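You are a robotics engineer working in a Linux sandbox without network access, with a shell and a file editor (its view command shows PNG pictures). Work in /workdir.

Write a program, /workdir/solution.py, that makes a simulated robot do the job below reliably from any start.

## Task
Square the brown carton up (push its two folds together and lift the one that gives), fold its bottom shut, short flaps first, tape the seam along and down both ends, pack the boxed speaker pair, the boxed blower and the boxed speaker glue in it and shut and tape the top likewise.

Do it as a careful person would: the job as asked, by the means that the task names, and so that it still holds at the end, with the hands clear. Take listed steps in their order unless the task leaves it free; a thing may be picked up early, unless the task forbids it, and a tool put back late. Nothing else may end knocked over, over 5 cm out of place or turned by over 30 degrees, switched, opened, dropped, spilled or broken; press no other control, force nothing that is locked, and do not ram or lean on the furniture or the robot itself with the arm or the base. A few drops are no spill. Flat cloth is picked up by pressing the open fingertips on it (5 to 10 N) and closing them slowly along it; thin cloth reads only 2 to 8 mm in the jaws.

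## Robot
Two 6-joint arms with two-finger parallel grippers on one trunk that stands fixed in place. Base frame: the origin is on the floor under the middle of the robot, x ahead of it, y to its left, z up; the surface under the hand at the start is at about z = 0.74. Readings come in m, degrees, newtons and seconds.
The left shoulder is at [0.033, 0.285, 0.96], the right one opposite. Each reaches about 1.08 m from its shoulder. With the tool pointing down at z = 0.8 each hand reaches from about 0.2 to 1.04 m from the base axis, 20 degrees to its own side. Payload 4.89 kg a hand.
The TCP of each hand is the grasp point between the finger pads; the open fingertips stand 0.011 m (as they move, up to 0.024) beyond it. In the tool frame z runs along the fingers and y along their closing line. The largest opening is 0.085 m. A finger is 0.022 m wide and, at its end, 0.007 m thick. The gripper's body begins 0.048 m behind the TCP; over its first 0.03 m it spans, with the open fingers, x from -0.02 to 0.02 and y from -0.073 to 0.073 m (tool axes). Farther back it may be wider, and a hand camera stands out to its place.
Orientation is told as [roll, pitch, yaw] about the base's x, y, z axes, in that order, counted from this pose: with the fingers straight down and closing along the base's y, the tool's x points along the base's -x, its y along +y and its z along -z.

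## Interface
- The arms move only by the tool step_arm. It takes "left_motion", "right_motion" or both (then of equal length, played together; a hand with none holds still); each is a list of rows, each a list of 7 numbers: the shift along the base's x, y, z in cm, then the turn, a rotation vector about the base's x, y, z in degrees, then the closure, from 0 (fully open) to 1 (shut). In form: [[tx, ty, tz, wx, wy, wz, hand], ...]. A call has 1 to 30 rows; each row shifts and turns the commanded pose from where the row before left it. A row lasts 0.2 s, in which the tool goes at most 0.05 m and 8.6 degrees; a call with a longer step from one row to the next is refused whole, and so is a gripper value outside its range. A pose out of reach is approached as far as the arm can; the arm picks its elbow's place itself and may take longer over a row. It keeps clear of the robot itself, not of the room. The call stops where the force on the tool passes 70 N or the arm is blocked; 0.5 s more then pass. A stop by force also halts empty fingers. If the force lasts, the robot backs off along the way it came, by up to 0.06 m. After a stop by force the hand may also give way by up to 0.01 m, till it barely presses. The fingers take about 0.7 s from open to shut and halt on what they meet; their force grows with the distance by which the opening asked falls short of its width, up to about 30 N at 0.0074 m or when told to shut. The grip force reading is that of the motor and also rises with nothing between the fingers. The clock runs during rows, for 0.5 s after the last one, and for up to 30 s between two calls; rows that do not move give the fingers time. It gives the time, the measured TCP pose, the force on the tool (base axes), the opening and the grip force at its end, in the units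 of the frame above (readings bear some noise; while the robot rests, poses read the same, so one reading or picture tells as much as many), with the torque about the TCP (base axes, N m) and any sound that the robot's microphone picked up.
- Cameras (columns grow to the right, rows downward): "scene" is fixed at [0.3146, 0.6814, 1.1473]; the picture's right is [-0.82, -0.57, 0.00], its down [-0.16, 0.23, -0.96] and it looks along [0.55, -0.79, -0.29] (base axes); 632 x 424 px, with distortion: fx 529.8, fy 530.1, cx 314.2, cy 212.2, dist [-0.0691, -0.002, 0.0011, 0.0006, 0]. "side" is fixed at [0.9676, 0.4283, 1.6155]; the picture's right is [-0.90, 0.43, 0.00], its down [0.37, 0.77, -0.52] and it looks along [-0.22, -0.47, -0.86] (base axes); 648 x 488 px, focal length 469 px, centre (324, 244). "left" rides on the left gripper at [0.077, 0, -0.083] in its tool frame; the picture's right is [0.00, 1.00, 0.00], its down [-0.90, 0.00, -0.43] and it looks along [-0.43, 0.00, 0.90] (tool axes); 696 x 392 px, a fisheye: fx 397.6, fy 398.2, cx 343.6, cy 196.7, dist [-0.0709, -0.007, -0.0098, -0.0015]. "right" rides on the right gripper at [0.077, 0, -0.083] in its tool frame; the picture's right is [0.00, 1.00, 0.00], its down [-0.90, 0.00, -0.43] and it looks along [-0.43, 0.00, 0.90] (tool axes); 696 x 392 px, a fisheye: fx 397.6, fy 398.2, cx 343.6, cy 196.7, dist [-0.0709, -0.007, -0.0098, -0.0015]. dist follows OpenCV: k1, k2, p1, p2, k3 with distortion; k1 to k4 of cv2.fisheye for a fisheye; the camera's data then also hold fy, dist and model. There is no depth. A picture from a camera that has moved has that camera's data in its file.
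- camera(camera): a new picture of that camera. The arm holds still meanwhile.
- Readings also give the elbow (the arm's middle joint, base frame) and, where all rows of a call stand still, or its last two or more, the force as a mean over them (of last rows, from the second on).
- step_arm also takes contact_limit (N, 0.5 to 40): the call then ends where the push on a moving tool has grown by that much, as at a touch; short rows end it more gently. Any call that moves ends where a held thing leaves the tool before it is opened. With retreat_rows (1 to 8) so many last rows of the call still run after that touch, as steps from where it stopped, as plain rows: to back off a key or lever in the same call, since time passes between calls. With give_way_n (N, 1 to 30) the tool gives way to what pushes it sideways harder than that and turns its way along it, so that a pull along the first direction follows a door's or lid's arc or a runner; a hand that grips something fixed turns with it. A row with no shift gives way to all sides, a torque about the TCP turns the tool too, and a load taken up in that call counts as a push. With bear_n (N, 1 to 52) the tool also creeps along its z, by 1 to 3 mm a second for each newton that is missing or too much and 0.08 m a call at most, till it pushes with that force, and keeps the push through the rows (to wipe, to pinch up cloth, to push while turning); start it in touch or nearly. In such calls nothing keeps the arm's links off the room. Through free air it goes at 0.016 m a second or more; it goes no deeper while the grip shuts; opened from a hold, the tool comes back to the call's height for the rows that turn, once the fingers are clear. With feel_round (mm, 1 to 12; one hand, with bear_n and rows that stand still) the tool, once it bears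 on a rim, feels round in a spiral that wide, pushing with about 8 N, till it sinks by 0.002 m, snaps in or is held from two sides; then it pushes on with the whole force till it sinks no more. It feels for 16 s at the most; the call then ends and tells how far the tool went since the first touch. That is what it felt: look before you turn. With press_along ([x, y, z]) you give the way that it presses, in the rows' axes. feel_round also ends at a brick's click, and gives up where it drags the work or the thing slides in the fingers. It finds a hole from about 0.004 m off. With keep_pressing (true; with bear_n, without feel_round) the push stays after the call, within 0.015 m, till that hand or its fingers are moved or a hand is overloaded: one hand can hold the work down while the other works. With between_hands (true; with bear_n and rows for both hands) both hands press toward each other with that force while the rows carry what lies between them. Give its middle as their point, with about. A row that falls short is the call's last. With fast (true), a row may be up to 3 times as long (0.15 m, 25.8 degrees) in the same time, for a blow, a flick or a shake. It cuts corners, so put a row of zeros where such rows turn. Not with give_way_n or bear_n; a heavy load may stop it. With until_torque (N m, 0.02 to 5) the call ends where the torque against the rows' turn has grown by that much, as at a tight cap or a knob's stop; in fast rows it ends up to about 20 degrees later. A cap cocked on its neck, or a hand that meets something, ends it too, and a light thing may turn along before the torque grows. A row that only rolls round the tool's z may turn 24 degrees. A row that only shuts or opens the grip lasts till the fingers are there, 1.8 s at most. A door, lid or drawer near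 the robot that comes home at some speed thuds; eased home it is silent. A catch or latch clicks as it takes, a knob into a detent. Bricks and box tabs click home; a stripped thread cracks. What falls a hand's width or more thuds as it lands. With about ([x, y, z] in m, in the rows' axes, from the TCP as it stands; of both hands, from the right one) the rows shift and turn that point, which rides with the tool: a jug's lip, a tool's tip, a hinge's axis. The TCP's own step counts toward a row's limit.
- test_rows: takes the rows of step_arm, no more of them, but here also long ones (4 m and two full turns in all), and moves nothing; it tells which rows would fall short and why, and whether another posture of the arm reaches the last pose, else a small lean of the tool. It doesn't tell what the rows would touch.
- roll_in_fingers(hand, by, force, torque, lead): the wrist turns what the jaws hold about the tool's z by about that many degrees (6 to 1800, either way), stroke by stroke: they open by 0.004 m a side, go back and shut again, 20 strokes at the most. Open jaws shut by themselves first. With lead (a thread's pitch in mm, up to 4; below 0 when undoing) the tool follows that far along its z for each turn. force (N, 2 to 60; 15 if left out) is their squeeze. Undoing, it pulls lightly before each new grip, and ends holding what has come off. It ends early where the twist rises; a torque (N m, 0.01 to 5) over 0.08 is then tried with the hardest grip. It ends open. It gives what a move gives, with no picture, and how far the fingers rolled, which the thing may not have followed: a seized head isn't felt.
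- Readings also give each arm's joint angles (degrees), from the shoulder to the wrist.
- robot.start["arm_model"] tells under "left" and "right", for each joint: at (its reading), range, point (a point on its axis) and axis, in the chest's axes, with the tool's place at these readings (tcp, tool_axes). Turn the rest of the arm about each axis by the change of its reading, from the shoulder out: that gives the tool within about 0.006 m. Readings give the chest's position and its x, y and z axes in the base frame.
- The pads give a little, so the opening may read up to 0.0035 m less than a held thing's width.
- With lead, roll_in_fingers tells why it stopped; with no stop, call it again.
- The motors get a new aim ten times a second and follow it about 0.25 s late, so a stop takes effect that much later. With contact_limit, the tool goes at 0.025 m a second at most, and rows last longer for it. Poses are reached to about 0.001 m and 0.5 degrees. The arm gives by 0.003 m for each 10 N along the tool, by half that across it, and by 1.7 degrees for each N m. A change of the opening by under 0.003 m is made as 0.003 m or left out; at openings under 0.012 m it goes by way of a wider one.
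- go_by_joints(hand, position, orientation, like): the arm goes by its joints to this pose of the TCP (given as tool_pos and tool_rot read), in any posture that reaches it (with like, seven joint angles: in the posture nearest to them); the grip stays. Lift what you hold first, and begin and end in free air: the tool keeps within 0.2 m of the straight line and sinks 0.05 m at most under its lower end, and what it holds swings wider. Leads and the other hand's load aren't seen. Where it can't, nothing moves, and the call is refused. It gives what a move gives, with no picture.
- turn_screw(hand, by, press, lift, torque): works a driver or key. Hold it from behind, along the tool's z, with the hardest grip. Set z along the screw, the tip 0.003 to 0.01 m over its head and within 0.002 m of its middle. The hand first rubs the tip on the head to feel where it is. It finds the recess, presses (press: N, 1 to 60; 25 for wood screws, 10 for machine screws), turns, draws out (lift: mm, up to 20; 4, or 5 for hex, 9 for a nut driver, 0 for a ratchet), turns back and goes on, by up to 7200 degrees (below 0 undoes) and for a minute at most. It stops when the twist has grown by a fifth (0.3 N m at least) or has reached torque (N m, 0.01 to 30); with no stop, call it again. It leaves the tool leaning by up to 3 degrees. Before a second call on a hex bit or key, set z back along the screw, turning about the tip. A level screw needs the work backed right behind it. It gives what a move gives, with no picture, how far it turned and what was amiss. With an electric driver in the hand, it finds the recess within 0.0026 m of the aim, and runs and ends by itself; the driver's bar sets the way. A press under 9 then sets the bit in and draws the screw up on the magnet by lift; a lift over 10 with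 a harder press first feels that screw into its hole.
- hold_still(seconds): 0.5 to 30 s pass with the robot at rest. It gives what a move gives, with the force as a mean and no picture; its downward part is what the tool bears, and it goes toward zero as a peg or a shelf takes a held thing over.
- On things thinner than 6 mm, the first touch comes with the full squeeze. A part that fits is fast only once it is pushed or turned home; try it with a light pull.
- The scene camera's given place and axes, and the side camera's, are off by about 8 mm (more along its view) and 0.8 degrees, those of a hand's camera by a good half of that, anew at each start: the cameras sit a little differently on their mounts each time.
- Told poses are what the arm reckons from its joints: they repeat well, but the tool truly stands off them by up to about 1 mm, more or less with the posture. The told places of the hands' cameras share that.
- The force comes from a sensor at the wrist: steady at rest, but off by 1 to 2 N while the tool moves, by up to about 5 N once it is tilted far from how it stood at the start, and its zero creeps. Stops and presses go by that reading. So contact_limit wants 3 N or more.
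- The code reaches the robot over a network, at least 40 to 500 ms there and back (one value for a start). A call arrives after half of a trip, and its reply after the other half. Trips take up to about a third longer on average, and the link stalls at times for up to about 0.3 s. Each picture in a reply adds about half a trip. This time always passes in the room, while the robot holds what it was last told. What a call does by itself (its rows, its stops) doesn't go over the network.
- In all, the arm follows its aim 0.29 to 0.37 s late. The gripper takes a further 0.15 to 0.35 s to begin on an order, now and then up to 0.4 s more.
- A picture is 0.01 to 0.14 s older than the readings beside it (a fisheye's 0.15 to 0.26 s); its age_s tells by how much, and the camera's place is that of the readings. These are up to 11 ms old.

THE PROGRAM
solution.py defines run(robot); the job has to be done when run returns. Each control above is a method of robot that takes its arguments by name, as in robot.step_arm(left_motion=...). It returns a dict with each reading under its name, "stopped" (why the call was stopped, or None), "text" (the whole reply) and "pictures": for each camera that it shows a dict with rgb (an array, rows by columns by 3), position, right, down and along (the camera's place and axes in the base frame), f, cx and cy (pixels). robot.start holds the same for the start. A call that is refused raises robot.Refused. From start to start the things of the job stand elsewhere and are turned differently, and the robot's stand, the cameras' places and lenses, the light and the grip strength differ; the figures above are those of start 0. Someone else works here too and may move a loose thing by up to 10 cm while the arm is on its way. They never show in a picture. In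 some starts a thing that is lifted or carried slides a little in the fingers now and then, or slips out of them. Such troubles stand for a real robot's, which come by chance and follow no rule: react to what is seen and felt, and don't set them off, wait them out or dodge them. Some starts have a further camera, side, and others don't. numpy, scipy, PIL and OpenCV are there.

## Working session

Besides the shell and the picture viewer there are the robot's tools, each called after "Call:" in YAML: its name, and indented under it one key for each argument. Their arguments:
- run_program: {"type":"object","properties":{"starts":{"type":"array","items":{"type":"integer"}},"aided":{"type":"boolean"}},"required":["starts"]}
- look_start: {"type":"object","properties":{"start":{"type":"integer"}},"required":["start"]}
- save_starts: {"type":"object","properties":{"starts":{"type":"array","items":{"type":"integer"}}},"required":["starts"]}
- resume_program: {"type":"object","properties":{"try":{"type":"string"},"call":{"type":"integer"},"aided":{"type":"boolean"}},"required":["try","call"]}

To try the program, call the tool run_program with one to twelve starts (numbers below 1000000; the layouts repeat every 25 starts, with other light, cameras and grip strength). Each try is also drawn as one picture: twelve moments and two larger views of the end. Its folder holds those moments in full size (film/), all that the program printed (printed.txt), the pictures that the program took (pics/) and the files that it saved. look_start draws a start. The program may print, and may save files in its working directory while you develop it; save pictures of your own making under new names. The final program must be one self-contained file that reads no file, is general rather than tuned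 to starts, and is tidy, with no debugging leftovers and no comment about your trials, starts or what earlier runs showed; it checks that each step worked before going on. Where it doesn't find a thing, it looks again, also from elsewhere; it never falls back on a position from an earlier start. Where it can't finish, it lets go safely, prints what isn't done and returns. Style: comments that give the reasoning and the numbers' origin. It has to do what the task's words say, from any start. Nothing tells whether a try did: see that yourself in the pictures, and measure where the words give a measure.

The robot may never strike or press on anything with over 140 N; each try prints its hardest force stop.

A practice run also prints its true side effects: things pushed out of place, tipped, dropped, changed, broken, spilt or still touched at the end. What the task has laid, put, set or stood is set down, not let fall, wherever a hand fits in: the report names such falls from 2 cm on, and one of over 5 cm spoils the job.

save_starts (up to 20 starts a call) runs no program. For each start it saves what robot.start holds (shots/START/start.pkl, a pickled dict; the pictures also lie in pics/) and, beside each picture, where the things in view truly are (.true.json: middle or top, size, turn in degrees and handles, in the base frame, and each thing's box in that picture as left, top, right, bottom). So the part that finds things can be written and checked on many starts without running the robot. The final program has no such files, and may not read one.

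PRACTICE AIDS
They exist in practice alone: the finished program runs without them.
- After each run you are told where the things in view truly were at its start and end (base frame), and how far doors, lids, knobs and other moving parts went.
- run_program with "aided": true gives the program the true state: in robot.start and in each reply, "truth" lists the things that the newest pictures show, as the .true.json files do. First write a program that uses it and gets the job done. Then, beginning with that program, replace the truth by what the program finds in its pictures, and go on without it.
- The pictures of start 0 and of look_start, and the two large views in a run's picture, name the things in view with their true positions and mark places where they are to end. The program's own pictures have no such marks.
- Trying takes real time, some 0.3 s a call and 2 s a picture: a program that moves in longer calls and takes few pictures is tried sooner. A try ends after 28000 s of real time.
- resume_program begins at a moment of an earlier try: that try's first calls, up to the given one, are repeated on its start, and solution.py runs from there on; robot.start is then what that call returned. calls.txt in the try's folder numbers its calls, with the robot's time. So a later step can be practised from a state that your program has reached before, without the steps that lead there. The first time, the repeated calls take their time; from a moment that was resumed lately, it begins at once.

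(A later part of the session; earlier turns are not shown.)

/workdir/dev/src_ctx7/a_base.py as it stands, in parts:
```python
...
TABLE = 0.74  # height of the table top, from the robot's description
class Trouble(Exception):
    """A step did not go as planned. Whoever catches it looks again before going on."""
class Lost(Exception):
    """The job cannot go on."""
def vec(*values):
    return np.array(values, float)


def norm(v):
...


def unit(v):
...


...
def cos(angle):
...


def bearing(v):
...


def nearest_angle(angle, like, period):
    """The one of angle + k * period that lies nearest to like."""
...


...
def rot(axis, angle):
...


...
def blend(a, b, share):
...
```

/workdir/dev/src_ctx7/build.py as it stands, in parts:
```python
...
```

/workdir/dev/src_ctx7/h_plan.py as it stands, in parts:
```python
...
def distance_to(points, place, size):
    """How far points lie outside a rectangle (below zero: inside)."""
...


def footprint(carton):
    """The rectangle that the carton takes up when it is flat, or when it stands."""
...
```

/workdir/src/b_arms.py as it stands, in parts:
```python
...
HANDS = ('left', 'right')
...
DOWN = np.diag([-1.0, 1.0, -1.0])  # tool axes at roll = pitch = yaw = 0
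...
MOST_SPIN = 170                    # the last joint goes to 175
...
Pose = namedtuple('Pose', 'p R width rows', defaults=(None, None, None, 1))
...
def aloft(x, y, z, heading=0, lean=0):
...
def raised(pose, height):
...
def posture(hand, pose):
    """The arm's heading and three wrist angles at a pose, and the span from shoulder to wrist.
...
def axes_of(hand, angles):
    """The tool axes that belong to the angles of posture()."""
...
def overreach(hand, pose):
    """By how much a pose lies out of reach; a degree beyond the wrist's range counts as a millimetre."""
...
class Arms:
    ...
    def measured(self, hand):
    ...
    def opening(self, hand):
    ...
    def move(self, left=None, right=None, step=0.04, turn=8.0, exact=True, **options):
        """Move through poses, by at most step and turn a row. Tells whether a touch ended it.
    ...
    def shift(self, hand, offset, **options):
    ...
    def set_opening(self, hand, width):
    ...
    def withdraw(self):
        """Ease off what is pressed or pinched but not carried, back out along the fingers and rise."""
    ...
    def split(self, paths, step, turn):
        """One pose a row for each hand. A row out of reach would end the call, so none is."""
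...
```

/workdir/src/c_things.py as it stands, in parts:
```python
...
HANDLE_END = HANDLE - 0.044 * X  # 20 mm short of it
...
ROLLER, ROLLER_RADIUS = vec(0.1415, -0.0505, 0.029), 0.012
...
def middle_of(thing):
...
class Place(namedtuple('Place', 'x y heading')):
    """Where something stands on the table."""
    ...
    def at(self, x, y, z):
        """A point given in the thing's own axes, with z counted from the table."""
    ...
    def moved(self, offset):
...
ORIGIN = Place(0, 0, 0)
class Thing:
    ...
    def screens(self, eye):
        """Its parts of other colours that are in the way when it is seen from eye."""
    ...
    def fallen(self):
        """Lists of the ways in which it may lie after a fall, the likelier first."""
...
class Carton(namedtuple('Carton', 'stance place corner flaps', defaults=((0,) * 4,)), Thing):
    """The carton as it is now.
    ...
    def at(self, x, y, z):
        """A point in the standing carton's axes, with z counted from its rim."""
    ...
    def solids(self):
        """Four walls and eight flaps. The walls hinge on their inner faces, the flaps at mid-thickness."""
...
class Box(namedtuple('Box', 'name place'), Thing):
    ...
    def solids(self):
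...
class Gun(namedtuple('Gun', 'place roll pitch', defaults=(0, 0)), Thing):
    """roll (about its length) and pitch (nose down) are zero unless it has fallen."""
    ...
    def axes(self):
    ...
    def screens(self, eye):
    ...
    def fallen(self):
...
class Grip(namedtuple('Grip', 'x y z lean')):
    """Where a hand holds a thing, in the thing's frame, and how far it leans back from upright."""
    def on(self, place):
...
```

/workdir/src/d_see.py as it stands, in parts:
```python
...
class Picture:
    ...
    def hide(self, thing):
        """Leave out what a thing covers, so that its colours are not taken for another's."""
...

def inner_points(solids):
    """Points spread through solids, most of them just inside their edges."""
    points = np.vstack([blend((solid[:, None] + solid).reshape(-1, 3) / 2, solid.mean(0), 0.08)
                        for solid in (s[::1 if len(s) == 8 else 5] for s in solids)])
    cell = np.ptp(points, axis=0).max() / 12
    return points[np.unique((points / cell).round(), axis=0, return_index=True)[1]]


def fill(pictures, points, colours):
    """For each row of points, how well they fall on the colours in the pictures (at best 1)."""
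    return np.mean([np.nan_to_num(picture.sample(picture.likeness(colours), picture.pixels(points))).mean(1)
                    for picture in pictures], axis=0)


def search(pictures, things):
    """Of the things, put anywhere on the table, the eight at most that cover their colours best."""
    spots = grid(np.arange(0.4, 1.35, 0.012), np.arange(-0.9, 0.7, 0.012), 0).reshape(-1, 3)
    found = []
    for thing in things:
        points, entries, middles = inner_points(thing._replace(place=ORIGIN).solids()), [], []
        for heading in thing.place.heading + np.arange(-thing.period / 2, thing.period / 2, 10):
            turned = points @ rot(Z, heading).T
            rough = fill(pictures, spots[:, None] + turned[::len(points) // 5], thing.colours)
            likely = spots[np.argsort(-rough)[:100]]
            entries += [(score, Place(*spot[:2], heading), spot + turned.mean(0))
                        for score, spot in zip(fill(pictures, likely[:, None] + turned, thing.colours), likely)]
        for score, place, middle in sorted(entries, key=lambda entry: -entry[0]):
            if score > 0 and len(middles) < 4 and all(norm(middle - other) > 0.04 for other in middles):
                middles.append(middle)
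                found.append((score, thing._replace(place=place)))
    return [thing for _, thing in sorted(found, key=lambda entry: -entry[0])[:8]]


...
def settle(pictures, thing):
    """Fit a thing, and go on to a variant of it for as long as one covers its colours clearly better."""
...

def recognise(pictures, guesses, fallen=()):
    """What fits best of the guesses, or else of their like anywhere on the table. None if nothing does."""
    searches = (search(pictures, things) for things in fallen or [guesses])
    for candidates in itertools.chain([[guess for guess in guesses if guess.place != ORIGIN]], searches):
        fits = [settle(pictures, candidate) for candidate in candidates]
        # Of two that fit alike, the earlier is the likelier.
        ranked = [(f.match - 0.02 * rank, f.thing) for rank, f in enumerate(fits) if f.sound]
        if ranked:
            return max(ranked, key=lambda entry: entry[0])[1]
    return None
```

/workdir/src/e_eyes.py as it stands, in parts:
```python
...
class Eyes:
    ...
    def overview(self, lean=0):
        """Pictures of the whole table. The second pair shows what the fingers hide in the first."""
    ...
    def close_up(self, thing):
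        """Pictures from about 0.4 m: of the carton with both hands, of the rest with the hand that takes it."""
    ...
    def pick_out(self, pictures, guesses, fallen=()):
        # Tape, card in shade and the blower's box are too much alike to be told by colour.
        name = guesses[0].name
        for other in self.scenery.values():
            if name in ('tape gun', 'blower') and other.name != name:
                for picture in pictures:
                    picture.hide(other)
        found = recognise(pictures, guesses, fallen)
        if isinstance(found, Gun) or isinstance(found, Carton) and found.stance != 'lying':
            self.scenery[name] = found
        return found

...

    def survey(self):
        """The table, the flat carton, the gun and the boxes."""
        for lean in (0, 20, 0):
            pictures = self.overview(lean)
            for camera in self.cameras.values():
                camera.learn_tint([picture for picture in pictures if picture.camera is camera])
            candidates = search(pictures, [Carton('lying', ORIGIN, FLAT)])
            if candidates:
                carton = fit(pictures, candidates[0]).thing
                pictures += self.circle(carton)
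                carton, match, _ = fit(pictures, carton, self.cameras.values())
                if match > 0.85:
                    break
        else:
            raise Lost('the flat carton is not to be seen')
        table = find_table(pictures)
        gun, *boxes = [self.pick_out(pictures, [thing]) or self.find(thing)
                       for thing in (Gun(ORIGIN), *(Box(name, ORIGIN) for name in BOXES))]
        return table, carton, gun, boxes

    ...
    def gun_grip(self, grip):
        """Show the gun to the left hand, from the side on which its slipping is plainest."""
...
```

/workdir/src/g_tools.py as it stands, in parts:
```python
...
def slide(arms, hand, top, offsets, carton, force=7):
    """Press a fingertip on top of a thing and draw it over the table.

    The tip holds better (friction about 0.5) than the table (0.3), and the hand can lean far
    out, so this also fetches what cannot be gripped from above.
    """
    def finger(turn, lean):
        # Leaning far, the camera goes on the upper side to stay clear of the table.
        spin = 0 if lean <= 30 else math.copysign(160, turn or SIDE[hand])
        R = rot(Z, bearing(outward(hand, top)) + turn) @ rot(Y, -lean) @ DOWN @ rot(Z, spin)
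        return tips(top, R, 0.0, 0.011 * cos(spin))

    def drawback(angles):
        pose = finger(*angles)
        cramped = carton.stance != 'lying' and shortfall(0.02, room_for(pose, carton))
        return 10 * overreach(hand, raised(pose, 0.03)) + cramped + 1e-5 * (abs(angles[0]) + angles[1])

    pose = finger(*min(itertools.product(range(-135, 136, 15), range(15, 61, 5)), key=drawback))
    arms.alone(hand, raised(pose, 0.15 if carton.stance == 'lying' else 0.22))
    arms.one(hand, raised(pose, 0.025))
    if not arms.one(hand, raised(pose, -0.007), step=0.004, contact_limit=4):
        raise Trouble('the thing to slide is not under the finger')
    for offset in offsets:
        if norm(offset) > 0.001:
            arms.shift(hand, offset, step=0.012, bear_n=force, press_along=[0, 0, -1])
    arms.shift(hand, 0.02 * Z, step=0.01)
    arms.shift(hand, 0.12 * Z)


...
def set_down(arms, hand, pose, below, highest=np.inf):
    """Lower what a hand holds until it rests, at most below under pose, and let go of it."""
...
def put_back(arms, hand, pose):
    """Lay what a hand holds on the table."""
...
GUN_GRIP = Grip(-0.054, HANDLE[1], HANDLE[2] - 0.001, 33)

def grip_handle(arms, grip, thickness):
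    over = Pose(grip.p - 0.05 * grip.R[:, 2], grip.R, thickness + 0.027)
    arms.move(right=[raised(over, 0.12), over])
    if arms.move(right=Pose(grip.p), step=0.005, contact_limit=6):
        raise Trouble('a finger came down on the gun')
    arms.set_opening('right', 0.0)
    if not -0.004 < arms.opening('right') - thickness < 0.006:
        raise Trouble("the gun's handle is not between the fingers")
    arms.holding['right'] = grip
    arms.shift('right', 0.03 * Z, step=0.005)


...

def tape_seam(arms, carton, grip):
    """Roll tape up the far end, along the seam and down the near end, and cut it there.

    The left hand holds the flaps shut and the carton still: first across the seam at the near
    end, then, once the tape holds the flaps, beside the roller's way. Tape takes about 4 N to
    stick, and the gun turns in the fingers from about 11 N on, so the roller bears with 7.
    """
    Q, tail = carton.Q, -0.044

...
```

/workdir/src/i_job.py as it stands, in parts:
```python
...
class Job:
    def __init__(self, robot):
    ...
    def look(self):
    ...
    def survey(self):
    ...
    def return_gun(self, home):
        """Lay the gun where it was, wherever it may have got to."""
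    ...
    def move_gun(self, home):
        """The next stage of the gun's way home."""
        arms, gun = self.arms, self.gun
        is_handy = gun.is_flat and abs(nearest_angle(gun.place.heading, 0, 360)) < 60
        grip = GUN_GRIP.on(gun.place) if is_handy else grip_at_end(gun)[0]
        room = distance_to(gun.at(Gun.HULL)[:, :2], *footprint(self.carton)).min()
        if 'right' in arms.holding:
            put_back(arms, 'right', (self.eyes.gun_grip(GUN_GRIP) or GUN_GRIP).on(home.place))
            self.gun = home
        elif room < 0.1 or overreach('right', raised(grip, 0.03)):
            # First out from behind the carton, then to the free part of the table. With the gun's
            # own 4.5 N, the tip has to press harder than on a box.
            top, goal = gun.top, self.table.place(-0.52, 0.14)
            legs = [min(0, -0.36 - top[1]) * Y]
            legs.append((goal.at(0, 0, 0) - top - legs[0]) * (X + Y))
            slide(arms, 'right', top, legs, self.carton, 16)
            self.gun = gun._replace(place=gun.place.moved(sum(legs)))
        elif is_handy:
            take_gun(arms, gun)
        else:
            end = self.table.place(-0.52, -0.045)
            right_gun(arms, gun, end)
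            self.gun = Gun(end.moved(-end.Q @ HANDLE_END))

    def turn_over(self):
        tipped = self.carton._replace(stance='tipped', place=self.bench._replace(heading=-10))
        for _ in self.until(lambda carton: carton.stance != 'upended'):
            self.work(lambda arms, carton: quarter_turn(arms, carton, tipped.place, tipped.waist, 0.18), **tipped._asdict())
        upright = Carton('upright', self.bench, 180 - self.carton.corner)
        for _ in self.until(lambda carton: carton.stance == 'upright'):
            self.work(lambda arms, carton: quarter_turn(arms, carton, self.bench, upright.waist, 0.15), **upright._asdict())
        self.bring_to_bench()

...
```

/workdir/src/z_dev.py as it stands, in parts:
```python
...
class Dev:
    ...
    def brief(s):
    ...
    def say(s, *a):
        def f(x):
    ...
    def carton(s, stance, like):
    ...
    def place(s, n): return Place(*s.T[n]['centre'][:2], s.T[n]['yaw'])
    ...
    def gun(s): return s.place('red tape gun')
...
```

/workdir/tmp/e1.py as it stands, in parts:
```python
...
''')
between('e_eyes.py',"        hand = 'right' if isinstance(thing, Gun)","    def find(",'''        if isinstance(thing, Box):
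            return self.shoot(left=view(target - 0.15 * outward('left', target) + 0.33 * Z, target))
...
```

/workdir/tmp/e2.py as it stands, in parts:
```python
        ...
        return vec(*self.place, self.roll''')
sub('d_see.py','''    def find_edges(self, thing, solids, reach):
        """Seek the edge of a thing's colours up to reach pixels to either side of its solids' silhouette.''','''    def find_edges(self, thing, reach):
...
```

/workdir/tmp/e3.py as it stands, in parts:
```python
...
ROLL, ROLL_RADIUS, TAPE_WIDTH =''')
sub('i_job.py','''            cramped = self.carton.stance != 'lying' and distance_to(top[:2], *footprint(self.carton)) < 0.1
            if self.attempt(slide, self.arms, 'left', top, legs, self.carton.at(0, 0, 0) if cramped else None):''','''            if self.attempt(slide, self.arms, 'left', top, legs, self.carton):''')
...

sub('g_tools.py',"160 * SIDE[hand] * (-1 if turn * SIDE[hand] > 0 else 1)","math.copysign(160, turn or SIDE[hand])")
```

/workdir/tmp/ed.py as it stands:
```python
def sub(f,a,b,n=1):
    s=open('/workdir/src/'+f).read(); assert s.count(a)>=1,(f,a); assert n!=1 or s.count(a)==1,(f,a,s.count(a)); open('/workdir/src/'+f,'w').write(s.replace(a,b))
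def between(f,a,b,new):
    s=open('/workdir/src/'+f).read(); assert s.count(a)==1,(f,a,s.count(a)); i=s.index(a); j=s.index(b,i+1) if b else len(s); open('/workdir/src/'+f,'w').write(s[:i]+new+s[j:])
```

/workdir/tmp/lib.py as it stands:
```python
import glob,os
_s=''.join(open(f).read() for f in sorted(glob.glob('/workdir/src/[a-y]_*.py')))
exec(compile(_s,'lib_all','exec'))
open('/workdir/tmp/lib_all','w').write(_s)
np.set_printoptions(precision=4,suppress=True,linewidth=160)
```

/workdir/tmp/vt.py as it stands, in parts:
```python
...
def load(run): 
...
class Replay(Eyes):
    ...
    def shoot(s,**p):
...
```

```bash
cd /workdir; cat runs/055_start34/printed.txt | cut -c1-250 | head -20; cut -c1-200 runs/055_start34/trace.txt | tail -32
```

```text
[203] find tape gun ((1.003 -0.040 -122.3) -90.2 -20.8) calls 17 GUESS (0.918 -0.549 -1.8) FALLEN err (-4.9 -3.5 1.7) tilt 90
[230] find tape gun ((1.026 -0.033 -114.8) -90.3 -21.0) calls 20 GUESS (0.735 -0.473 -122.3) FALLEN err (-3.5 -4.4 1.412) tilt 90
Traceback (most recent call last):
  File "solution.py", line 1913, in run
    if 'scratch' in globals(): return scratch(job)
                                      ~~~~~~~^^^^^
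  File "solution.py", line 1931, in scratch
    try: job.return_gun(home); DEV.say('home', DEV.gun(), home.place, DEV.brief())
         ~~~~~~~~~~~~~~^^^^^^
  File "solution.py", line 1725, in return_gun
    self.attempt(self.move_gun, home)
    ~~~~~~~~~~~~^^^^^^^^^^^^^^^^^^^^^
  File "solution.py", line 1899, in attempt2
    return attempt(self, act, *a)
  File "solution.py", line 1608, in attempt
    action(*arguments)
185 withdraw:262<scratch:1930 L p[0.647,-0.033,0.943] F[-2,0,4] w0.087 R p[0.88,-0.118,1.061] F[2,-1,-1] w0.034 C[0.664,-0.124,0.866] y-20 t90 a87 b73/89/72/90 t1/-0/1/0  
186 withdraw:268<scratch:1930 L p[0.631,-0.028,1.028] F[0,0,0] w0.085 R p[0.871,-0.148,1.086] F[2,-1,-2] w0.034 C[0.661,-0.124,0.866] y-21 t90 a88 b53/89/53/90 t1/-0/1/0  
187 shoot:907<shoot2:1877 R p[0.812,-0.533,1.034] F[0,0,0] w0.085 C[0.661,-0.124,0.866] y-21 t90 a88 b53/89/53/90 t1/-0/1/0  
190 shoot:907<shoot2:1877 L p[0.599,0.22,1.089] F[0,0,0] w0.085 R p[0.6,-0.421,1.1] F[0,0,0] w0.085 C[0.661,-0.124,0.866] y-21 t90 a88 b53/89/53/90 t1/-0/1/0  
194 shoot:907<shoot2:1877 L p[0.759,0.2,1.069] F[0,-1,-1] w0.085 R p[0.74,-0.52,1.081] F[0,-1,0] w0.085 C[0.661,-0.124,0.866] y-21 t90 a88 b53/89/53/90 t1/-0/1/0  
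198 shoot:907<shoot2:1877 R p[0.832,-0.114,1.059] F[0,0,0] w0.085 C[0.661,-0.124,0.866] y-21 t90 a88 b53/89/53/90 t1/-0/1/0  
201 shoot:907<shoot2:1877 R p[0.892,-0.198,1.055] F[0,0,0] w0.085 C[0.661,-0.124,0.866] y-21 t90 a88 b53/89/53/90 t1/-0/1/0  
204 alone:251<slide:1276 L p[0.599,0.301,1.089] F[0,0,-1] w0.085 R p[0.973,-0.099,1.096] F[0,0,0] w0.000 C[0.661,-0.124,0.866] y-21 t90 a88 b53/89/53/90 t1/-0/1/0  
205 slide:1277<move_gun:1743 R p[1.006,-0.088,0.901] F[1,-1,0] w0.000 C[0.661,-0.124,0.866] y-21 t90 a88 b53/89/53/90 t1/-0/1/0  
206 slide:1278<move_gun:1743 R p[1.006,-0.088,0.872] F[1,-1,0] w0.000 C[0.661,-0.124,0.866] y-21 t90 a88 b53/89/53/90 t1/-0/1/0 stopped in row 8 (right hand): the force on the tool changed 
207 slide:1282<move_gun:1743 R p[1.006,-0.361,0.792] F[0,1,0] w0.000 C[0.661,-0.124,0.866] y-21 t90 a88 b53/89/53/90 t1/-0/1/0  
208 slide:1282<move_gun:1743 R p[0.741,-0.521,0.766] F[9,5,17] w0.000 C[0.661,-0.124,0.866] y-21 t90 a88 b53/89/53/90 t1/-0/1/0  
209 slide:1283<move_gun:1743 R p[0.737,-0.522,0.777] F[0,-1,-1] w0.000 C[0.661,-0.124,0.866] y-21 t90 a88 b53/89/53/90 t1/-0/1/0  
210 slide:1284<move_gun:1743 R p[0.737,-0.522,0.897] F[2,-1,0] w0.000 C[0.661,-0.124,0.866] y-21 t90 a88 b53/89/53/90 t1/-0/1/0  
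211 shoot:907<shoot2:1877 R p[0.692,-0.462,1.049] F[0,0,0] w0.085 C[0.661,-0.124,0.866] y-21 t90 a88 b53/89/53/90 t1/-0/1/0  
214 shoot:907<shoot2:1877 R p[0.744,-0.6,1.045] F[1,-1,0] w0.085 C[0.661,-0.124,0.866] y-21 t90 a88 b53/89/53/90 t1/-0/1/0  
217 shoot:907<shoot2:1877 L p[0.6,0.22,1.1] F[0,0,0] w0.085 R p[0.596,-0.422,1.09] F[0,-1,0] w0.085 C[0.661,-0.124,0.866] y-21 t90 a88 b53/89/53/90 t1/-0/1/0  
221 shoot:907<shoot2:1877 L p[0.76,0.201,1.08] F[0,-1,0] w0.085 R p[0.736,-0.522,1.071] F[0,-1,0] w0.085 C[0.661,-0.124,0.866] y-21 t90 a88 b53/89/53/90 t1/-0/1/0  
225 shoot:907<shoot2:1877 R p[0.826,-0.113,1.049] F[0,1,0] w0.085 C[0.661,-0.124,0.866] y-21 t90 a88 b53/89/53/90 t1/-0/1/0  
228 shoot:907<shoot2:1877 R p[0.887,-0.194,1.044] F[0,-1,-1] w0.085 C[0.661,-0.124,0.866] y-21 t90 a88 b53/89/53/90 t1/-0/1/0  
231 alone:251<slide:1276 L p[0.6,0.301,1.099] F[0,0,-1] w0.085 R p[1.008,-0.094,1.084] F[1,-1,-1] w0.000 C[0.661,-0.124,0.866] y-21 t90 a88 b53/89/53/90 t1/-0/1/0  
232 slide:1277<move_gun:1743 R p[1.026,-0.087,0.888] F[0,-1,-1] w0.000 C[0.661,-0.124,0.866] y-21 t90 a88 b53/89/53/90 t1/-0/1/0  
233 slide:1278<move_gun:1743 R p[1.026,-0.087,0.872] F[1,0,1] w0.000 C[0.661,-0.123,0.866] y-21 t90 a88 b58/89/53/90 t1/-0/1/0 stopped in row 7 (right hand): the force on the tool changed 
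234 slide:1282<move_gun:1743 R p[1.026,-0.267,0.792] F[0,0,-1] w0.000 C[0.661,-0.123,0.866] y-21 t90 a88 b58/89/53/90 t1/-0/1/0  
```

View /workdir/runs/055_start34/film.png

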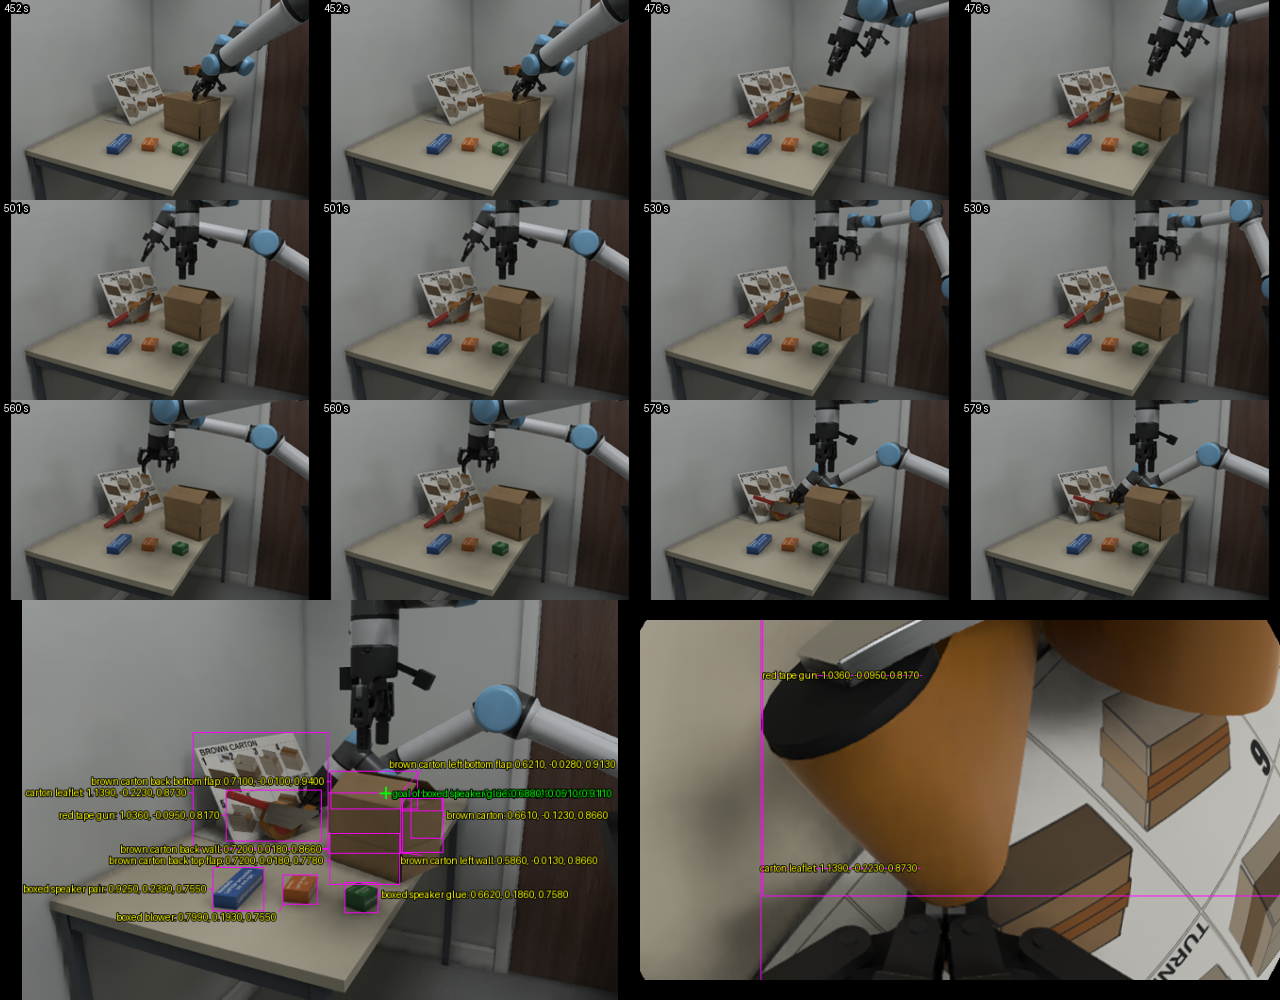

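```bash
cd /workdir/tmp; cat > e4.py <<'EOF'
from ed import *
between('g_tools.py','    for offset in offsets:',"    arms.shift(hand, 0.02 * Z",'''    height = arms.aim[hand].p[2]
    for offset in offsets:
        pieces = math.ceil(norm(offset) / 0.12)
        for _ in range(pieces):
            if arms.aim[hand].p[2] > height - 0.01:  # else the tip has come off
                arms.shift(hand, offset / pieces, step=0.012, bear_n=force, press_along=[0, 0, -1])
''')
between('g_tools.py','def grip_handle(','def tape_seam(','''def grip_handle(arms, grip):
    over = Pose(grip.p - 0.05 * grip.R[:, 2], grip.R, 0.048)
    arms.move(right=[raised(over, 0.12), over])
    if arms.move(right=Pose(grip.p), step=0.005, contact_limit=6):
        raise Trouble('a finger came down on the gun')
    arms.set_opening('right', 0.0)
    if not 0.017 < arms.opening('right') < 0.027:
        raise Trouble("the gun's handle is not between the fingers")
    arms.holding['right'] = grip
    arms.shift('right', 0.03 * Z, step=0.005)


def take_gun(arms, gun):
    grip_handle(arms, GUN_GRIP.on(gun.place))
    arms.shift('right', 0.17 * Z, step=0.02)


def grip_at_end(gun):
    """The grip from straight above on the end of the handle, whichever side is up."""
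    p = gun.at(HANDLE_END)
    p[2] = max(p[2], TABLE + 0.028)  # the tips stand 23 mm beyond
    angles = posture('right', Pose(p, rot(Z, bearing(gun.axes[:, 1]) - 90) @ DOWN))[0]
    return Pose(p, axes_of('right', np.clip(angles, -MOST_SPIN, MOST_SPIN)))


def right_gun(arms, gun, place):
    """Lift a gun by the end of its handle until it hangs, and lay it down at place, the right way up."""
    def nose_on_table(slope):
        """The gun turns between the pads. The hand leans further than it, so that it turns the right way."""
        nose = vec(ROLLER[0] + ROLLER_RADIUS, 0, 0)
        return Grip(*nose + rot(Y, slope) @ (HANDLE_END - nose), 36 + slope / 2).on(place)

    grip_handle(arms, grip_at_end(gun))
    arms.move(right=[Pose(vec(*gun.top[:2], TABLE + 0.34)), raised(nose_on_table(75), 0.06)], step=0.025)
    arms.move(right=[nose_on_table(slope) for slope in range(75, 4, -5)], step=0.015)
    set_down(arms, 'right', nose_on_table(0), 0.0)
    arms.shift('right', 0.14 * Z)


''')
between('i_job.py','        is_handy = gun.is_flat','    def turn_over(','''        is_handy = gun.is_flat and abs(nearest_angle(gun.place.heading, 0, 360)) < 60
        grip = GUN_GRIP.on(gun.place) if is_handy else grip_at_end(gun)
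        top, axle, free = gun.top, gun.axes[:, 2], self.table.place(-0.52, 0.14).at(0, 0, 0)

        def room(points):
            return distance_to(points[..., :2], *footprint(self.carton)).min()

        # With the gun's own 4.5 N, a fingertip has to press harder than on a box to draw it along.
        if 'right' in arms.holding:
            put_back(arms, 'right', (self.eyes.gun_grip(GUN_GRIP) or GUN_GRIP).on(home.place))
            self.gun = home
        elif abs(axle[2]) < cos(30):
            # It stands on its roll, which would only spin under the finger. Tip it over, onto the
            # proper side unless that lies toward the carton or out of reach.
            way = -unit(axle * (X + Y))
            if room(top + 0.1 * way) < 0.05 or norm((top + 0.1 * way - free)[:2]) > max(0.2, norm((top - free)[:2])):
                way = -way
            slide(arms, 'right', top + 0.01 * way, [0.07 * way], self.carton, 16)
        elif room(gun.at(Gun.HULL)) < 0.1 or overreach('right', raised(grip, 0.03)):
            out = min(0, -0.36 - top[1]) * Y  # from behind the carton
            slide(arms, 'right', top, [out, (free - top - out) * (X + Y)], self.carton, 16)
            self.gun = gun._replace(place=gun.place.moved(free - top))
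        elif is_handy:
            take_gun(arms, gun)
        else:
            right_gun(arms, gun, home.place)
            self.gun = home

''')
EOF
python e4.py; cd ..; cat > tmp/x_rec.py <<'EOF'
def scratch(job):
    job.arms.__init__(DEV); job.carton = DEV.carton(job.carton.stance, -22)
    job.eyes.scenery = {'carton': job.carton}; home = job.gun
    for h in HANDS: job.arms.aim[h] = job.arms.measured(h)
    job.arms.withdraw()
    rng = np.random.default_rng(SEED)
    for k in range(DROPS + 1):
        try:
            if k:
                take_gun(job.arms, job.gun)
                p = vec(rng.uniform(0.7, 0.88), rng.uniform(-0.5, -0.25), rng.uniform(1.0, 1.08)); lean = rng.uniform(-40, 35)
                job.arms.move(right=aloft(*p, rng.uniform(-20, 70), lean)._replace(width=None)); job.arms.holding.clear()
                job.arms.set_opening('right', 0.06); job.arms.withdraw()
            job.return_gun(home); DEV.say('HOME', DEV.gun(), home.place, DEV.brief())
        except (Lost, Trouble) as e: DEV.say('FAILED', e); break
SEED, DROPS = 1, 3
EOF
python src/build.py 52:34 6 -x tmp/x_rec.py
```

```text
resume 052_start34 184
```

Call:
resume_program:
  try: "052_start34"
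  call: 207
  aided: true

```text
start 34: the program ran to its end; ended at 798 s after 102 calls; force stops 0; side effects: none; picture: runs/056_start34/film.png
truly, at the start (base frame, m): brown carton middle [0.842, -0.074, 0.742], turned -116.0 degrees; boxed speaker pair middle [0.95, 0.233, 0.755], turned -80.0 degrees; brown carton inside top [0.802, -0.055, 0.818], turned -116.0 degrees; boxed blower middle [0.799, 0.193, 0.755], turned -79.0 degrees; boxed speaker glue middle [0.652, 0.038, 0.758], turned -104.0 degrees; brown carton right bottom flap middle [0.684, -0.202, 0.744], turned to -0.0 degrees (shut 90.0, open 0.0); brown carton back bottom flap middle [0.696, -0.169, 0.751], turned to 0.0 degrees (shut 90.0, open 0.0); brown carton back wall middle [0.776, -0.209, 0.751], turned to 178.0 degrees (shut 90.0, open 0.0); brown carton back top flap middle [0.855, -0.248, 0.751], turned to 0.0 degrees (shut 90.0, open 0.0); brown carton front bottom flap middle [0.763, -0.035, 0.742], turned to 0.0 degrees (shut 90.0, open 0.0); brown carton left bottom flap middle [0.782, -0.005, 0.748], turned to 0.0 degrees (shut 90.0, open 0.0); brown carton left wall middle [0.858, -0.043, 0.748], turned to 2.0 degrees (shut 90.0, open 0.0); brown carton front top flap middle [0.922, -0.114, 0.742], turned to 0.0 degrees (shut 90.0, open 0.0); brown carton left top flap middle [0.934, -0.081, 0.748], turned to 0.0 degrees (shut 90.0, open 0.0)
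truly, at the end (base frame, m): brown carton middle [0.612, -0.136, 0.866], turned -38.0 degrees; boxed speaker pair middle [0.925, 0.239, 0.755], turned -81.0 degrees; brown carton inside top [0.66, -0.075, 0.911], turned -38.0 degrees; boxed blower middle [0.799, 0.193, 0.755], turned -79.0 degrees; boxed speaker glue middle [0.662, 0.186, 0.758], turned -104.0 degrees; brown carton back bottom flap middle [0.693, -0.043, 0.94], turned to 52.7 degrees (shut 90.0, open 0.0); brown carton back wall middle [0.712, -0.019, 0.866], turned to 92.5 degrees (shut 90.0, open 0.0); brown carton left bottom flap middle [0.603, -0.033, 0.913], turned to 89.7 degrees (shut 90.0, open 0.0); brown carton left wall middle [0.575, -0.008, 0.866], turned to 87.5 degrees (shut 90.0, open 0.0); brown carton right bottom flap middle [0.721, -0.122, 0.914], turned to 88.7 degrees (shut 90.0, open 0.0); brown carton front bottom flap middle [0.631, -0.112, 0.94], turned to 53.1 degrees (shut 90.0, open 0.0); red tape gun middle [0.746, -0.744, 0.767], turned 154.0 degrees; brown carton back top flap middle [0.712, -0.02, 0.778], turned to 1.1 degrees (shut 90.0, open 0.0); brown carton right wall middle [0.75, -0.147, 0.866], turned to 87.5 degrees (shut 90.0, open 0.0); brown carton left top flap middle [0.575, -0.008, 0.782], turned to -0.0 degrees (shut 90.0, open 0.0)
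truly, parts that move: brown carton right bottom flap turns from 90 (shut) to 0 (open) degrees: -0 at the start, -0 to 90 on the way, 88.7 at the end; brown carton back bottom flap turns from 90 (shut) to 0 (open) degrees: 0 at the start, 0 to 90.3 on the way, 52.7 at the end; brown carton back wall turns from 90 (shut) to 0 (open) degrees: 178 at the start, 92.5 to 178 on the way, 92.5 at the end; brown carton back top flap turns from 90 (shut) to 0 (open) degrees: 0 at the start, 0 to 1.6 on the way, 1.1 at the end; brown carton front bottom flap turns from 90 (shut) to 0 (open) degrees: 0 at the start, 0 to 90.3 on the way, 53.1 at the end; brown carton left bottom flap turns from 90 (shut) to 0 (open) degrees: 0 at the start, 0 to 90 on the way, 89.7 at the end; brown carton left wall turns from 90 (shut) to 0 (open) degrees: 2 at the start, 2 to 87.5 on the way, 87.5 at the end; brown carton front top flap turns from 90 (shut) to 0 (open) degrees: 0 at the start, 0 to 1.3 on the way, 1.3 at the end
[203] find tape gun ((0.961 0.000 -160.6) -0.000 -0.001) calls 17 GUESS (0.918 -0.549 -1.8)
[220] find tape gun ((0.758 -0.483 -127.5) 0.000 0.000) calls 6 GUESS (0.772 -0.500 -160.6)
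[225] at move_gun:1746 right_gun:1388 move:222 C[0.612,-0.136,0.866] y-38 t90 a88 b53/89/53/90 t1/-0/1/1
Trouble: what the right hand held has slipped out
[286] FAILED the tape gun is not to be seen
```

```bash
cd /workdir; cut -c1-230 runs/056_start34/trace.txt | sed 's/ b53.*t1\/-0\/1\/.//' | sed -n '8,28p'; grep -n "held thing" runs/056_start34/calls.txt | cut -c1-300; cat tmp/recs.py; ls runs/056_start34/rec*|tail -22 | xargs -n1 basename | tr '\n' ' '
```

```text
204 alone:251<slide:1276 L p[0.599,0.301,1.089] F[0,0,-1] w0.085 R p[0.906,-0.03,1.046] F[1,0,-1] w0.000 C[0.66,-0.123,0.866] y-21 t90 a88  
205 slide:1277<move_gun:1741 R p[0.929,-0.02,0.851] F[1,-1,0] w0.000 C[0.66,-0.123,0.866] y-21 t90 a88  
206 slide:1278<move_gun:1741 R p[0.929,-0.02,0.824] F[2,0,1] w0.000 C[0.66,-0.123,0.866] y-21 t90 a88 stopped in row 8 (right hand): the force on the tool changed 
207 slide:1285<move_gun:1741 R p[0.93,-0.131,0.824] F[1,6,16] w0.000 C[0.612,-0.136,0.866] y-38 t90 a88  
208 slide:1285<move_gun:1741 R p[0.93,-0.246,0.824] F[0,3,17] w0.000 C[0.612,-0.136,0.866] y-38 t90 a88  
209 slide:1285<move_gun:1741 R p[0.93,-0.359,0.824] F[2,5,17] w0.000 C[0.612,-0.136,0.866] y-38 t90 a88  
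210 slide:1285<move_gun:1741 R p[0.869,-0.414,0.824] F[6,4,15] w0.000 C[0.612,-0.136,0.866] y-38 t90 a88  
211 slide:1285<move_gun:1741 R p[0.806,-0.468,0.824] F[6,3,17] w0.000 C[0.612,-0.136,0.866] y-38 t90 a88  
212 slide:1285<move_gun:1741 R p[0.742,-0.52,0.824] F[5,3,16] w0.000 C[0.612,-0.136,0.866] y-38 t90 a88  
213 slide:1286<move_gun:1741 R p[0.74,-0.522,0.836] F[1,0,-1] w0.000 C[0.612,-0.136,0.866] y-38 t90 a88  
214 slide:1287<move_gun:1741 R p[0.74,-0.522,0.956] F[1,-1,-1] w0.000 C[0.612,-0.136,0.866] y-38 t90 a88  
215 shoot:907<shoot2:1874 R p[0.721,-0.492,1.025] F[-1,1,0] w0.085 C[0.612,-0.136,0.866] y-38 t90 a88  
218 shoot:907<shoot2:1874 R p[0.687,-0.455,1.025] F[0,0,0] w0.085 C[0.612,-0.136,0.866] y-38 t90 a88  
221 grip_handle:1357<right_gun:1387 R p[0.82,-0.368,0.812] F[-1,-1,0] w0.048 C[0.612,-0.136,0.866] y-38 t90 a88  
222 grip_handle:1358<right_gun:1387 R p[0.82,-0.369,0.762] F[0,-1,1] w0.048 C[0.612,-0.136,0.866] y-38 t90 a88  
223 grip_handle:1360<right_gun:1387 R p[0.82,-0.368,0.764] F[0,-1,4] w0.022 C[0.612,-0.136,0.866] y-38 t90 a88  
224 grip_handle:1364<right_gun:1387 R p[0.82,-0.368,0.792] F[0,-1,-3] w0.022 C[0.612,-0.136,0.866] y-38 t90 a88  
225 right_gun:1388<move_gun:1746 R p[0.745,-0.518,1.074] F[0,0,0] w0.000 C[0.612,-0.136,0.866] y-38 t90 a88 stopped in row 15 (right hand): the held thing left the tool 
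226 withdraw:262<attempt:1602 L p[0.599,0.301,1.088] F[0,0,-1] w0.085 R p[0.745,-0.518,1.074] F[0,0,0] w0.012 C[0.612,-0.136,0.866] y-38 t90 a88  
227 withdraw:268<attempt:1602 L p[0.6,0.3,1.128] F[0,0,-1] w0.085 R p[0.744,-0.518,1.113] F[1,-1,-1] w0.012 C[0.612,-0.136,0.866] y-38 t90 a88  
228 shoot:907<shoot2:1874 R p[0.689,-0.452,1.033] F[0,0,0] w0.085 C[0.612,-0.136,0.866] y-38 t90 a88  
"""recs.py out cols scale pattern... : sheet of the pictures in records"""
import sys,glob,pickle,cv2,numpy as np
out,cols,sc=sys.argv[1],int(sys.argv[2]),float(sys.argv[3]); ims=[]
for pat in sys.argv[4:]:
  for f in sorted(glob.glob('/workdir/runs/'+pat)):
    r=pickle.load(open(f,'rb'))
    for h,p in r['pics'].items():
        im=cv2.resize(p['rgb'][::-1,::-1,::-1].copy(),None,fx=sc,fy=sc,interpolation=cv2.INTER_AREA)
        cv2.putText(im,f.split('/')[-2][:3]+f.split('rec')[-1][:-4]+' '+h[0],(2,12),0,0.4,(0,255,255),1); ims.append(im)
while len(ims)%cols: ims.append(ims[0]*0)
cv2.imwrite(out,np.vstack([np.hstack(ims[i:i+cols]) for i in range(0,len(ims),cols)]))
rec_0189_close_up.pkl rec_0193_overview.pkl rec_0197_overview.pkl rec_0200_close_up.pkl rec_0203_close_up.pkl rec_0217_close_up.pkl rec_0220_close_up.pkl rec_0230_close_up.pkl rec_0234_overview.pkl rec_0238_overview.pkl rec_0242_overview.pkl rec_0246_overview.pkl rec_0250_overview.pkl rec_0254_overview.pkl rec_0258_overview.pkl rec_0262_overview.pkl rec_0266_overview.pkl rec_0270_overview.pkl rec_0274_overview.pkl rec_0278_overview.pkl rec_0282_overview.pkl rec_0286_overview.pkl 
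```

View /workdir/runs/056_start34/film.png

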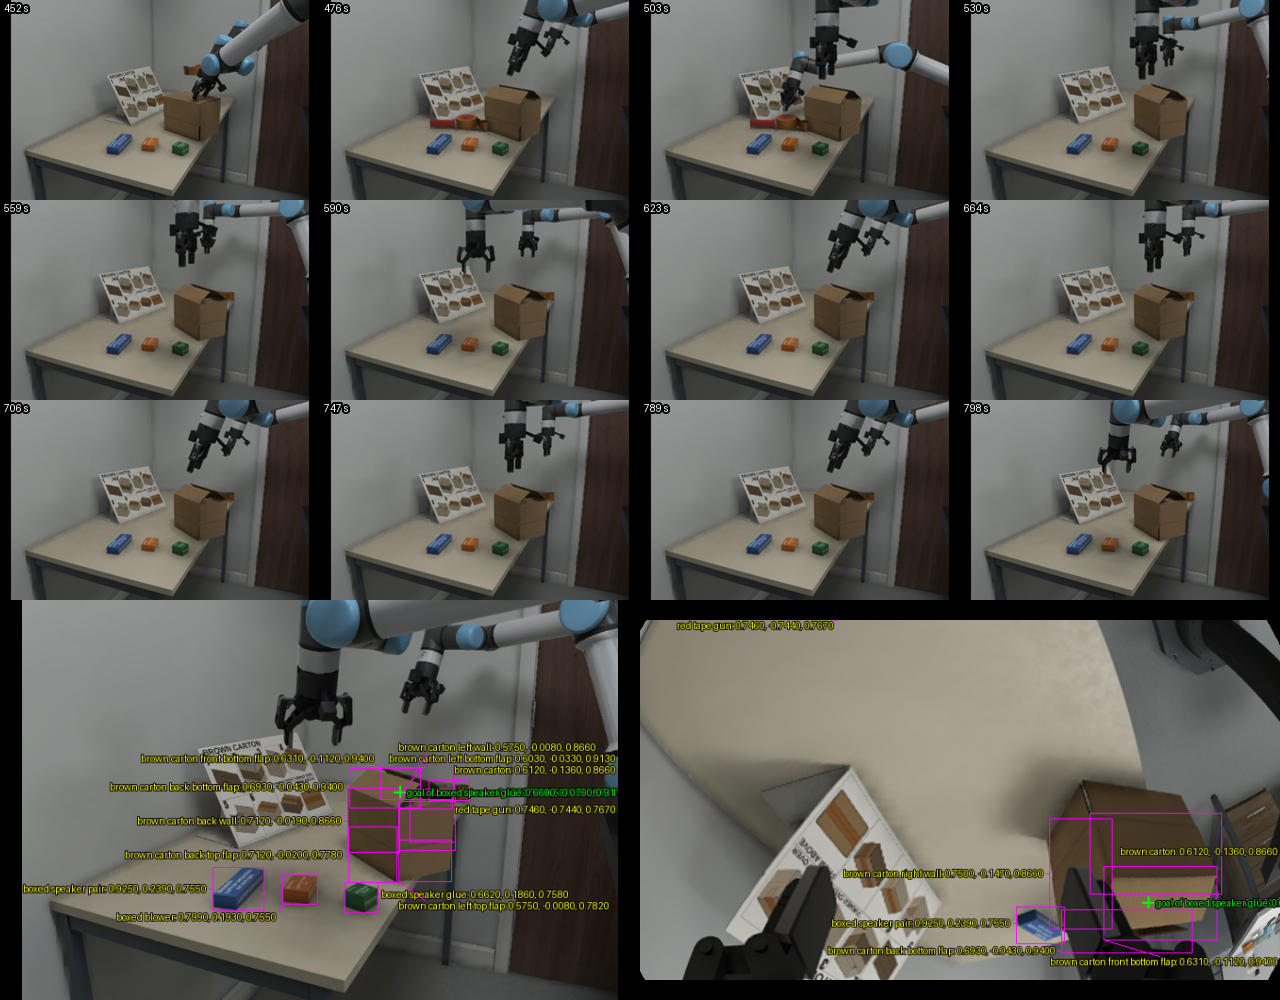

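```bash
cd /workdir; python tmp/recs.py tmp/o.png 4 0.45 '056_start34/rec_023[48]*' '056_start34/rec_024[26]*'
```

```text
(no output)
```

View /workdir/tmp/o.png

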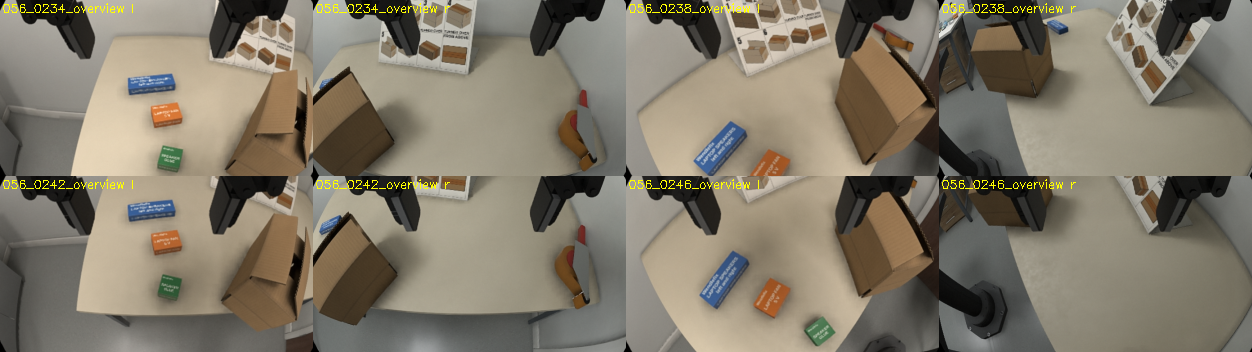

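```bash
cd /workdir/tmp; cat > t10.py <<'EOF'
from vt import *
recs=load('052_start34'); E=Replay(recs); E.survey()
E.recs=load('056_start34')
for ks in ((234,238),(242,246)):
    idx=[k for k,(f,r) in enumerate(E.recs) if int(f.split('rec_')[1][:4]) in ks]
    P=[];rgb=[]
    for k in idx: E.k=k; P+=E.shoot(); rgb+=E.rgb
    for c in (Carton('upended',Place(0.69,-0.053,-21),87.5,(53,89,53,90)),E.T.carton('upended',-22)):
        for p in P: p.hide(c)
        cands=search(P,[Gun(ORIGIN,*r) for r in Gun.RESTS]); g=E.T.T['red tape gun']; print(g['handles'],g['tilt'])
        for cand in cands[:8]:
            F=settle(P,cand); print('  ',cand.roll,cand.pitch,'->',vec(*F.thing.place,F.thing.roll,F.thing.pitch).round(2),'%.2f'%F.match,F.points,'%.2f'%fill(P,inner_points(cand.solids())[None],cand.colours)[0])
    break
EOF
python t10.py
```

```text
[[0.822, -0.8, 0.761]] 176
   90 -7 -> [  0.71  -0.72 139.89  82.5    0.07] 0.26 24 0.07
   180 -4 -> [  0.67  -0.72  18.42 182.89  -6.87] 0.47 37 0.04
   180 -4 -> [   0.75   -0.71 -151.57  181.03    1.32] 0.27 19 0.04
   0 0 -> [ 0.71 -0.68 12.63 -0.   -0.  ] 0.29 35 0.05
   0 0 -> [  0.75  -0.74 137.65   0.     0.  ] 0.40 33 0.07
   -90 -21 -> [  0.75  -0.69 142.83 -96.03 -16.  ] 0.40 23 0.06
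   90 -7 -> [  0.66  -0.69 147.77  86.19 -15.35] 0.21 20 0.05
   -90 50 -> [   0.71   -0.66 -157.88  -92.41   49.24] 0.25 25 0.04
[[0.822, -0.8, 0.761]] 176
   90 -7 -> [  0.71  -0.72 137.41  75.78   6.9 ] 0.34 31 0.07
   0 0 -> [ 0.71 -0.68 12.58 -0.   -0.  ] 0.32 35 0.06
   180 -4 -> [   0.75   -0.72 -172.35  180.53   -0.06] 0.37 23 0.07
   180 -4 -> [  0.64  -0.72  24.99 180.38  -8.46] 0.20 17 0.04
   0 0 -> [  0.75  -0.74 137.72   0.     0.  ] 0.40 33 0.07
   -90 -21 -> [   0.76   -0.69  140.47 -101.32  -16.46] 0.36 23 0.06
   -90 50 -> [  0.62  -0.62 -71.32 -86.84  57.42] 0.23 20 0.05
   -90 50 -> [  0.75   0.18   1.26 -99.99  80.89] 0.17 38 0.05
```

```bash
cd /workdir/tmp; cat > e5.py <<'EOF'
from ed import *
between('d_see.py','def inner_points(','def fill(','''def inner_points(thing):
    """Points spread through a thing, most of them just inside its edges, that are not screened from above."""
    points = np.vstack([blend((solid[:, None] + solid).reshape(-1, 3) / 2, solid.mean(0), 0.08)
                        for solid in (s[::1 if len(s) == 8 else 5] for s in thing.solids())])
    cell = np.ptp(points, axis=0).max() / 12
    points = points[np.unique((points / cell).round(), axis=0, return_index=True)[1]]
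    for screen in thing.screens(points.mean(0) + Z):
        polygon = screen[:, :2].astype(np.float32)
        points = points[[cv2.pointPolygonTest(polygon, tuple(point[:2]), True) < -0.008 for point in points]]
    return points


''')
sub('d_see.py',"inner_points(thing._replace(place=ORIGIN).solids())","inner_points(thing._replace(place=ORIGIN))")
between('d_see.py','def recognise(',None,'''def recognise(pictures, guesses, fallen=()):
    """What fits best of the guesses, or else of their like anywhere on the table.

    Gives None if nothing does, and besides what is most worth a closer look.
    """
    searches = (search(pictures, things) for things in fallen or [guesses])
    for candidates in itertools.chain([[guess for guess in guesses if guess.place != ORIGIN]], searches):
        fits = [settle(pictures, candidate) for candidate in candidates]
        # Of two that fit alike, the earlier is the likelier.
        ranked = [(f.match - 0.02 * rank, f.thing) for rank, f in enumerate(fits) if f.sound]
        if ranked:
            return (max(ranked, key=lambda entry: entry[0])[1],) * 2
    return None, next(iter(candidates), None)


''')
between('e_eyes.py',"        found = recognise(","    def survey(",'''        found, likeliest = recognise(pictures, guesses, fallen)
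        if isinstance(found, Gun) or isinstance(found, Carton) and found.stance != 'lying':
            self.scenery[name] = found
        return found, likeliest

    def find(self, *guesses):
        """A thing as seen from close by. If it is not as guessed, the whole table is searched."""
        aim, leans = guesses[0].place != ORIGIN and guesses[0], itertools.cycle((20, 0))
        for count in range(8):
            pictures = self.close_up(aim) if aim else self.overview(next(leans))
            found, likeliest = self.pick_out(pictures, guesses, guesses[0].fallen()[:1 if count < 2 else 2])
            if found and aim and norm(middle_of(found) - middle_of(aim)) < 0.04:
                return found
            aim, guesses = found if aim else likeliest, (found, *guesses) if found else guesses
        raise Lost(f'the {guesses[0].name} is not to be seen')

''')
sub('e_eyes.py',"self.pick_out(pictures, [thing]) or","self.pick_out(pictures, [thing])[0] or")
EOF
python e5.py; sed -i 's/inner_points(cand.solids())/inner_points(cand)/' t10.py; python t10.py | head -9; python t7.py | grep -A2 052
```

```text
[[0.822, -0.8, 0.761]] 176
   180 -4 -> [  0.8   -0.74 -10.9  189.6   -4.23] 0.32 24 0.18
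   180 -4 -> [  0.81   0.08 -77.47 172.56   6.8 ] 0.19 26 0.12
   180 -4 -> [  0.72   0.2   35.28 167.98   3.25] 0.18 24 0.08
   180 -4 -> [  0.74  -0.71  17.12 181.61  -4.84] 0.40 33 0.08
   90 -7 -> [  0.72  -0.72 136.    83.2   -0.87] 0.37 30 0.09
   -90 50 -> [  0.74   0.17  -3.34 -99.25  47.89] 0.34 35 0.00
   0 0 -> [ 0.71 -0.68 12.63 -0.   -0.  ] 0.29 35 0.05
   0 0 -> [  0.75  -0.74 137.65   0.     0.  ] 0.40 33 0.07
052_start34 5s [[0.966, -0.258, 0.761]] 176
   180 -4 -> [   0.9    -0.33 -120.2   179.35   -4.55] 0.83 127 ov 1961 [ 0.96  -0.264  0.762]
   180 -4 -> [  0.95  -0.37  19.02 184.09  11.25] 0.14 24 ov -6877 [ 0.863 -0.378  0.813]
--
   180 -4 -> [  0.76   0.09 -98.74 179.    -1.15] 0.16 21 ov -10521 [0.793 0.169 0.767]
   0 0 -> [ 0.87 -0.39 71.81 -0.   -0.  ] 0.33 80 ov -635 [ 0.863 -0.482  0.769]
   0 0 -> [   0.9    -0.33 -136.69   -0.     -0.  ] 0.42 91 ov 1246 [ 0.951 -0.253  0.769]
052_start39 5s [[0.766, -0.553, 0.758]] 90
   90 -7 -> [ 0.85 -0.51 12.   91.38 -6.75] 0.89 167 ov 9928 [ 0.771 -0.552  0.759]
   -90 50 -> [  0.88  -0.56  21.21 -81.37  50.61] 0.65 119 ov 6125 [ 0.831 -0.55   0.911]
--
052_start40 5s [[0.903, 0.01, 0.769]] 0
   0 0 -> [   0.89   -0.09 -105.07    0.     -0.  ] 0.90 169 ov 8617 [0.9   0.003 0.769]
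   90 -7 -> [   0.91   -0.09 -106.71   73.69   -6.89] 0.46 82 ov 4874 [0.906 0.002 0.764]
```

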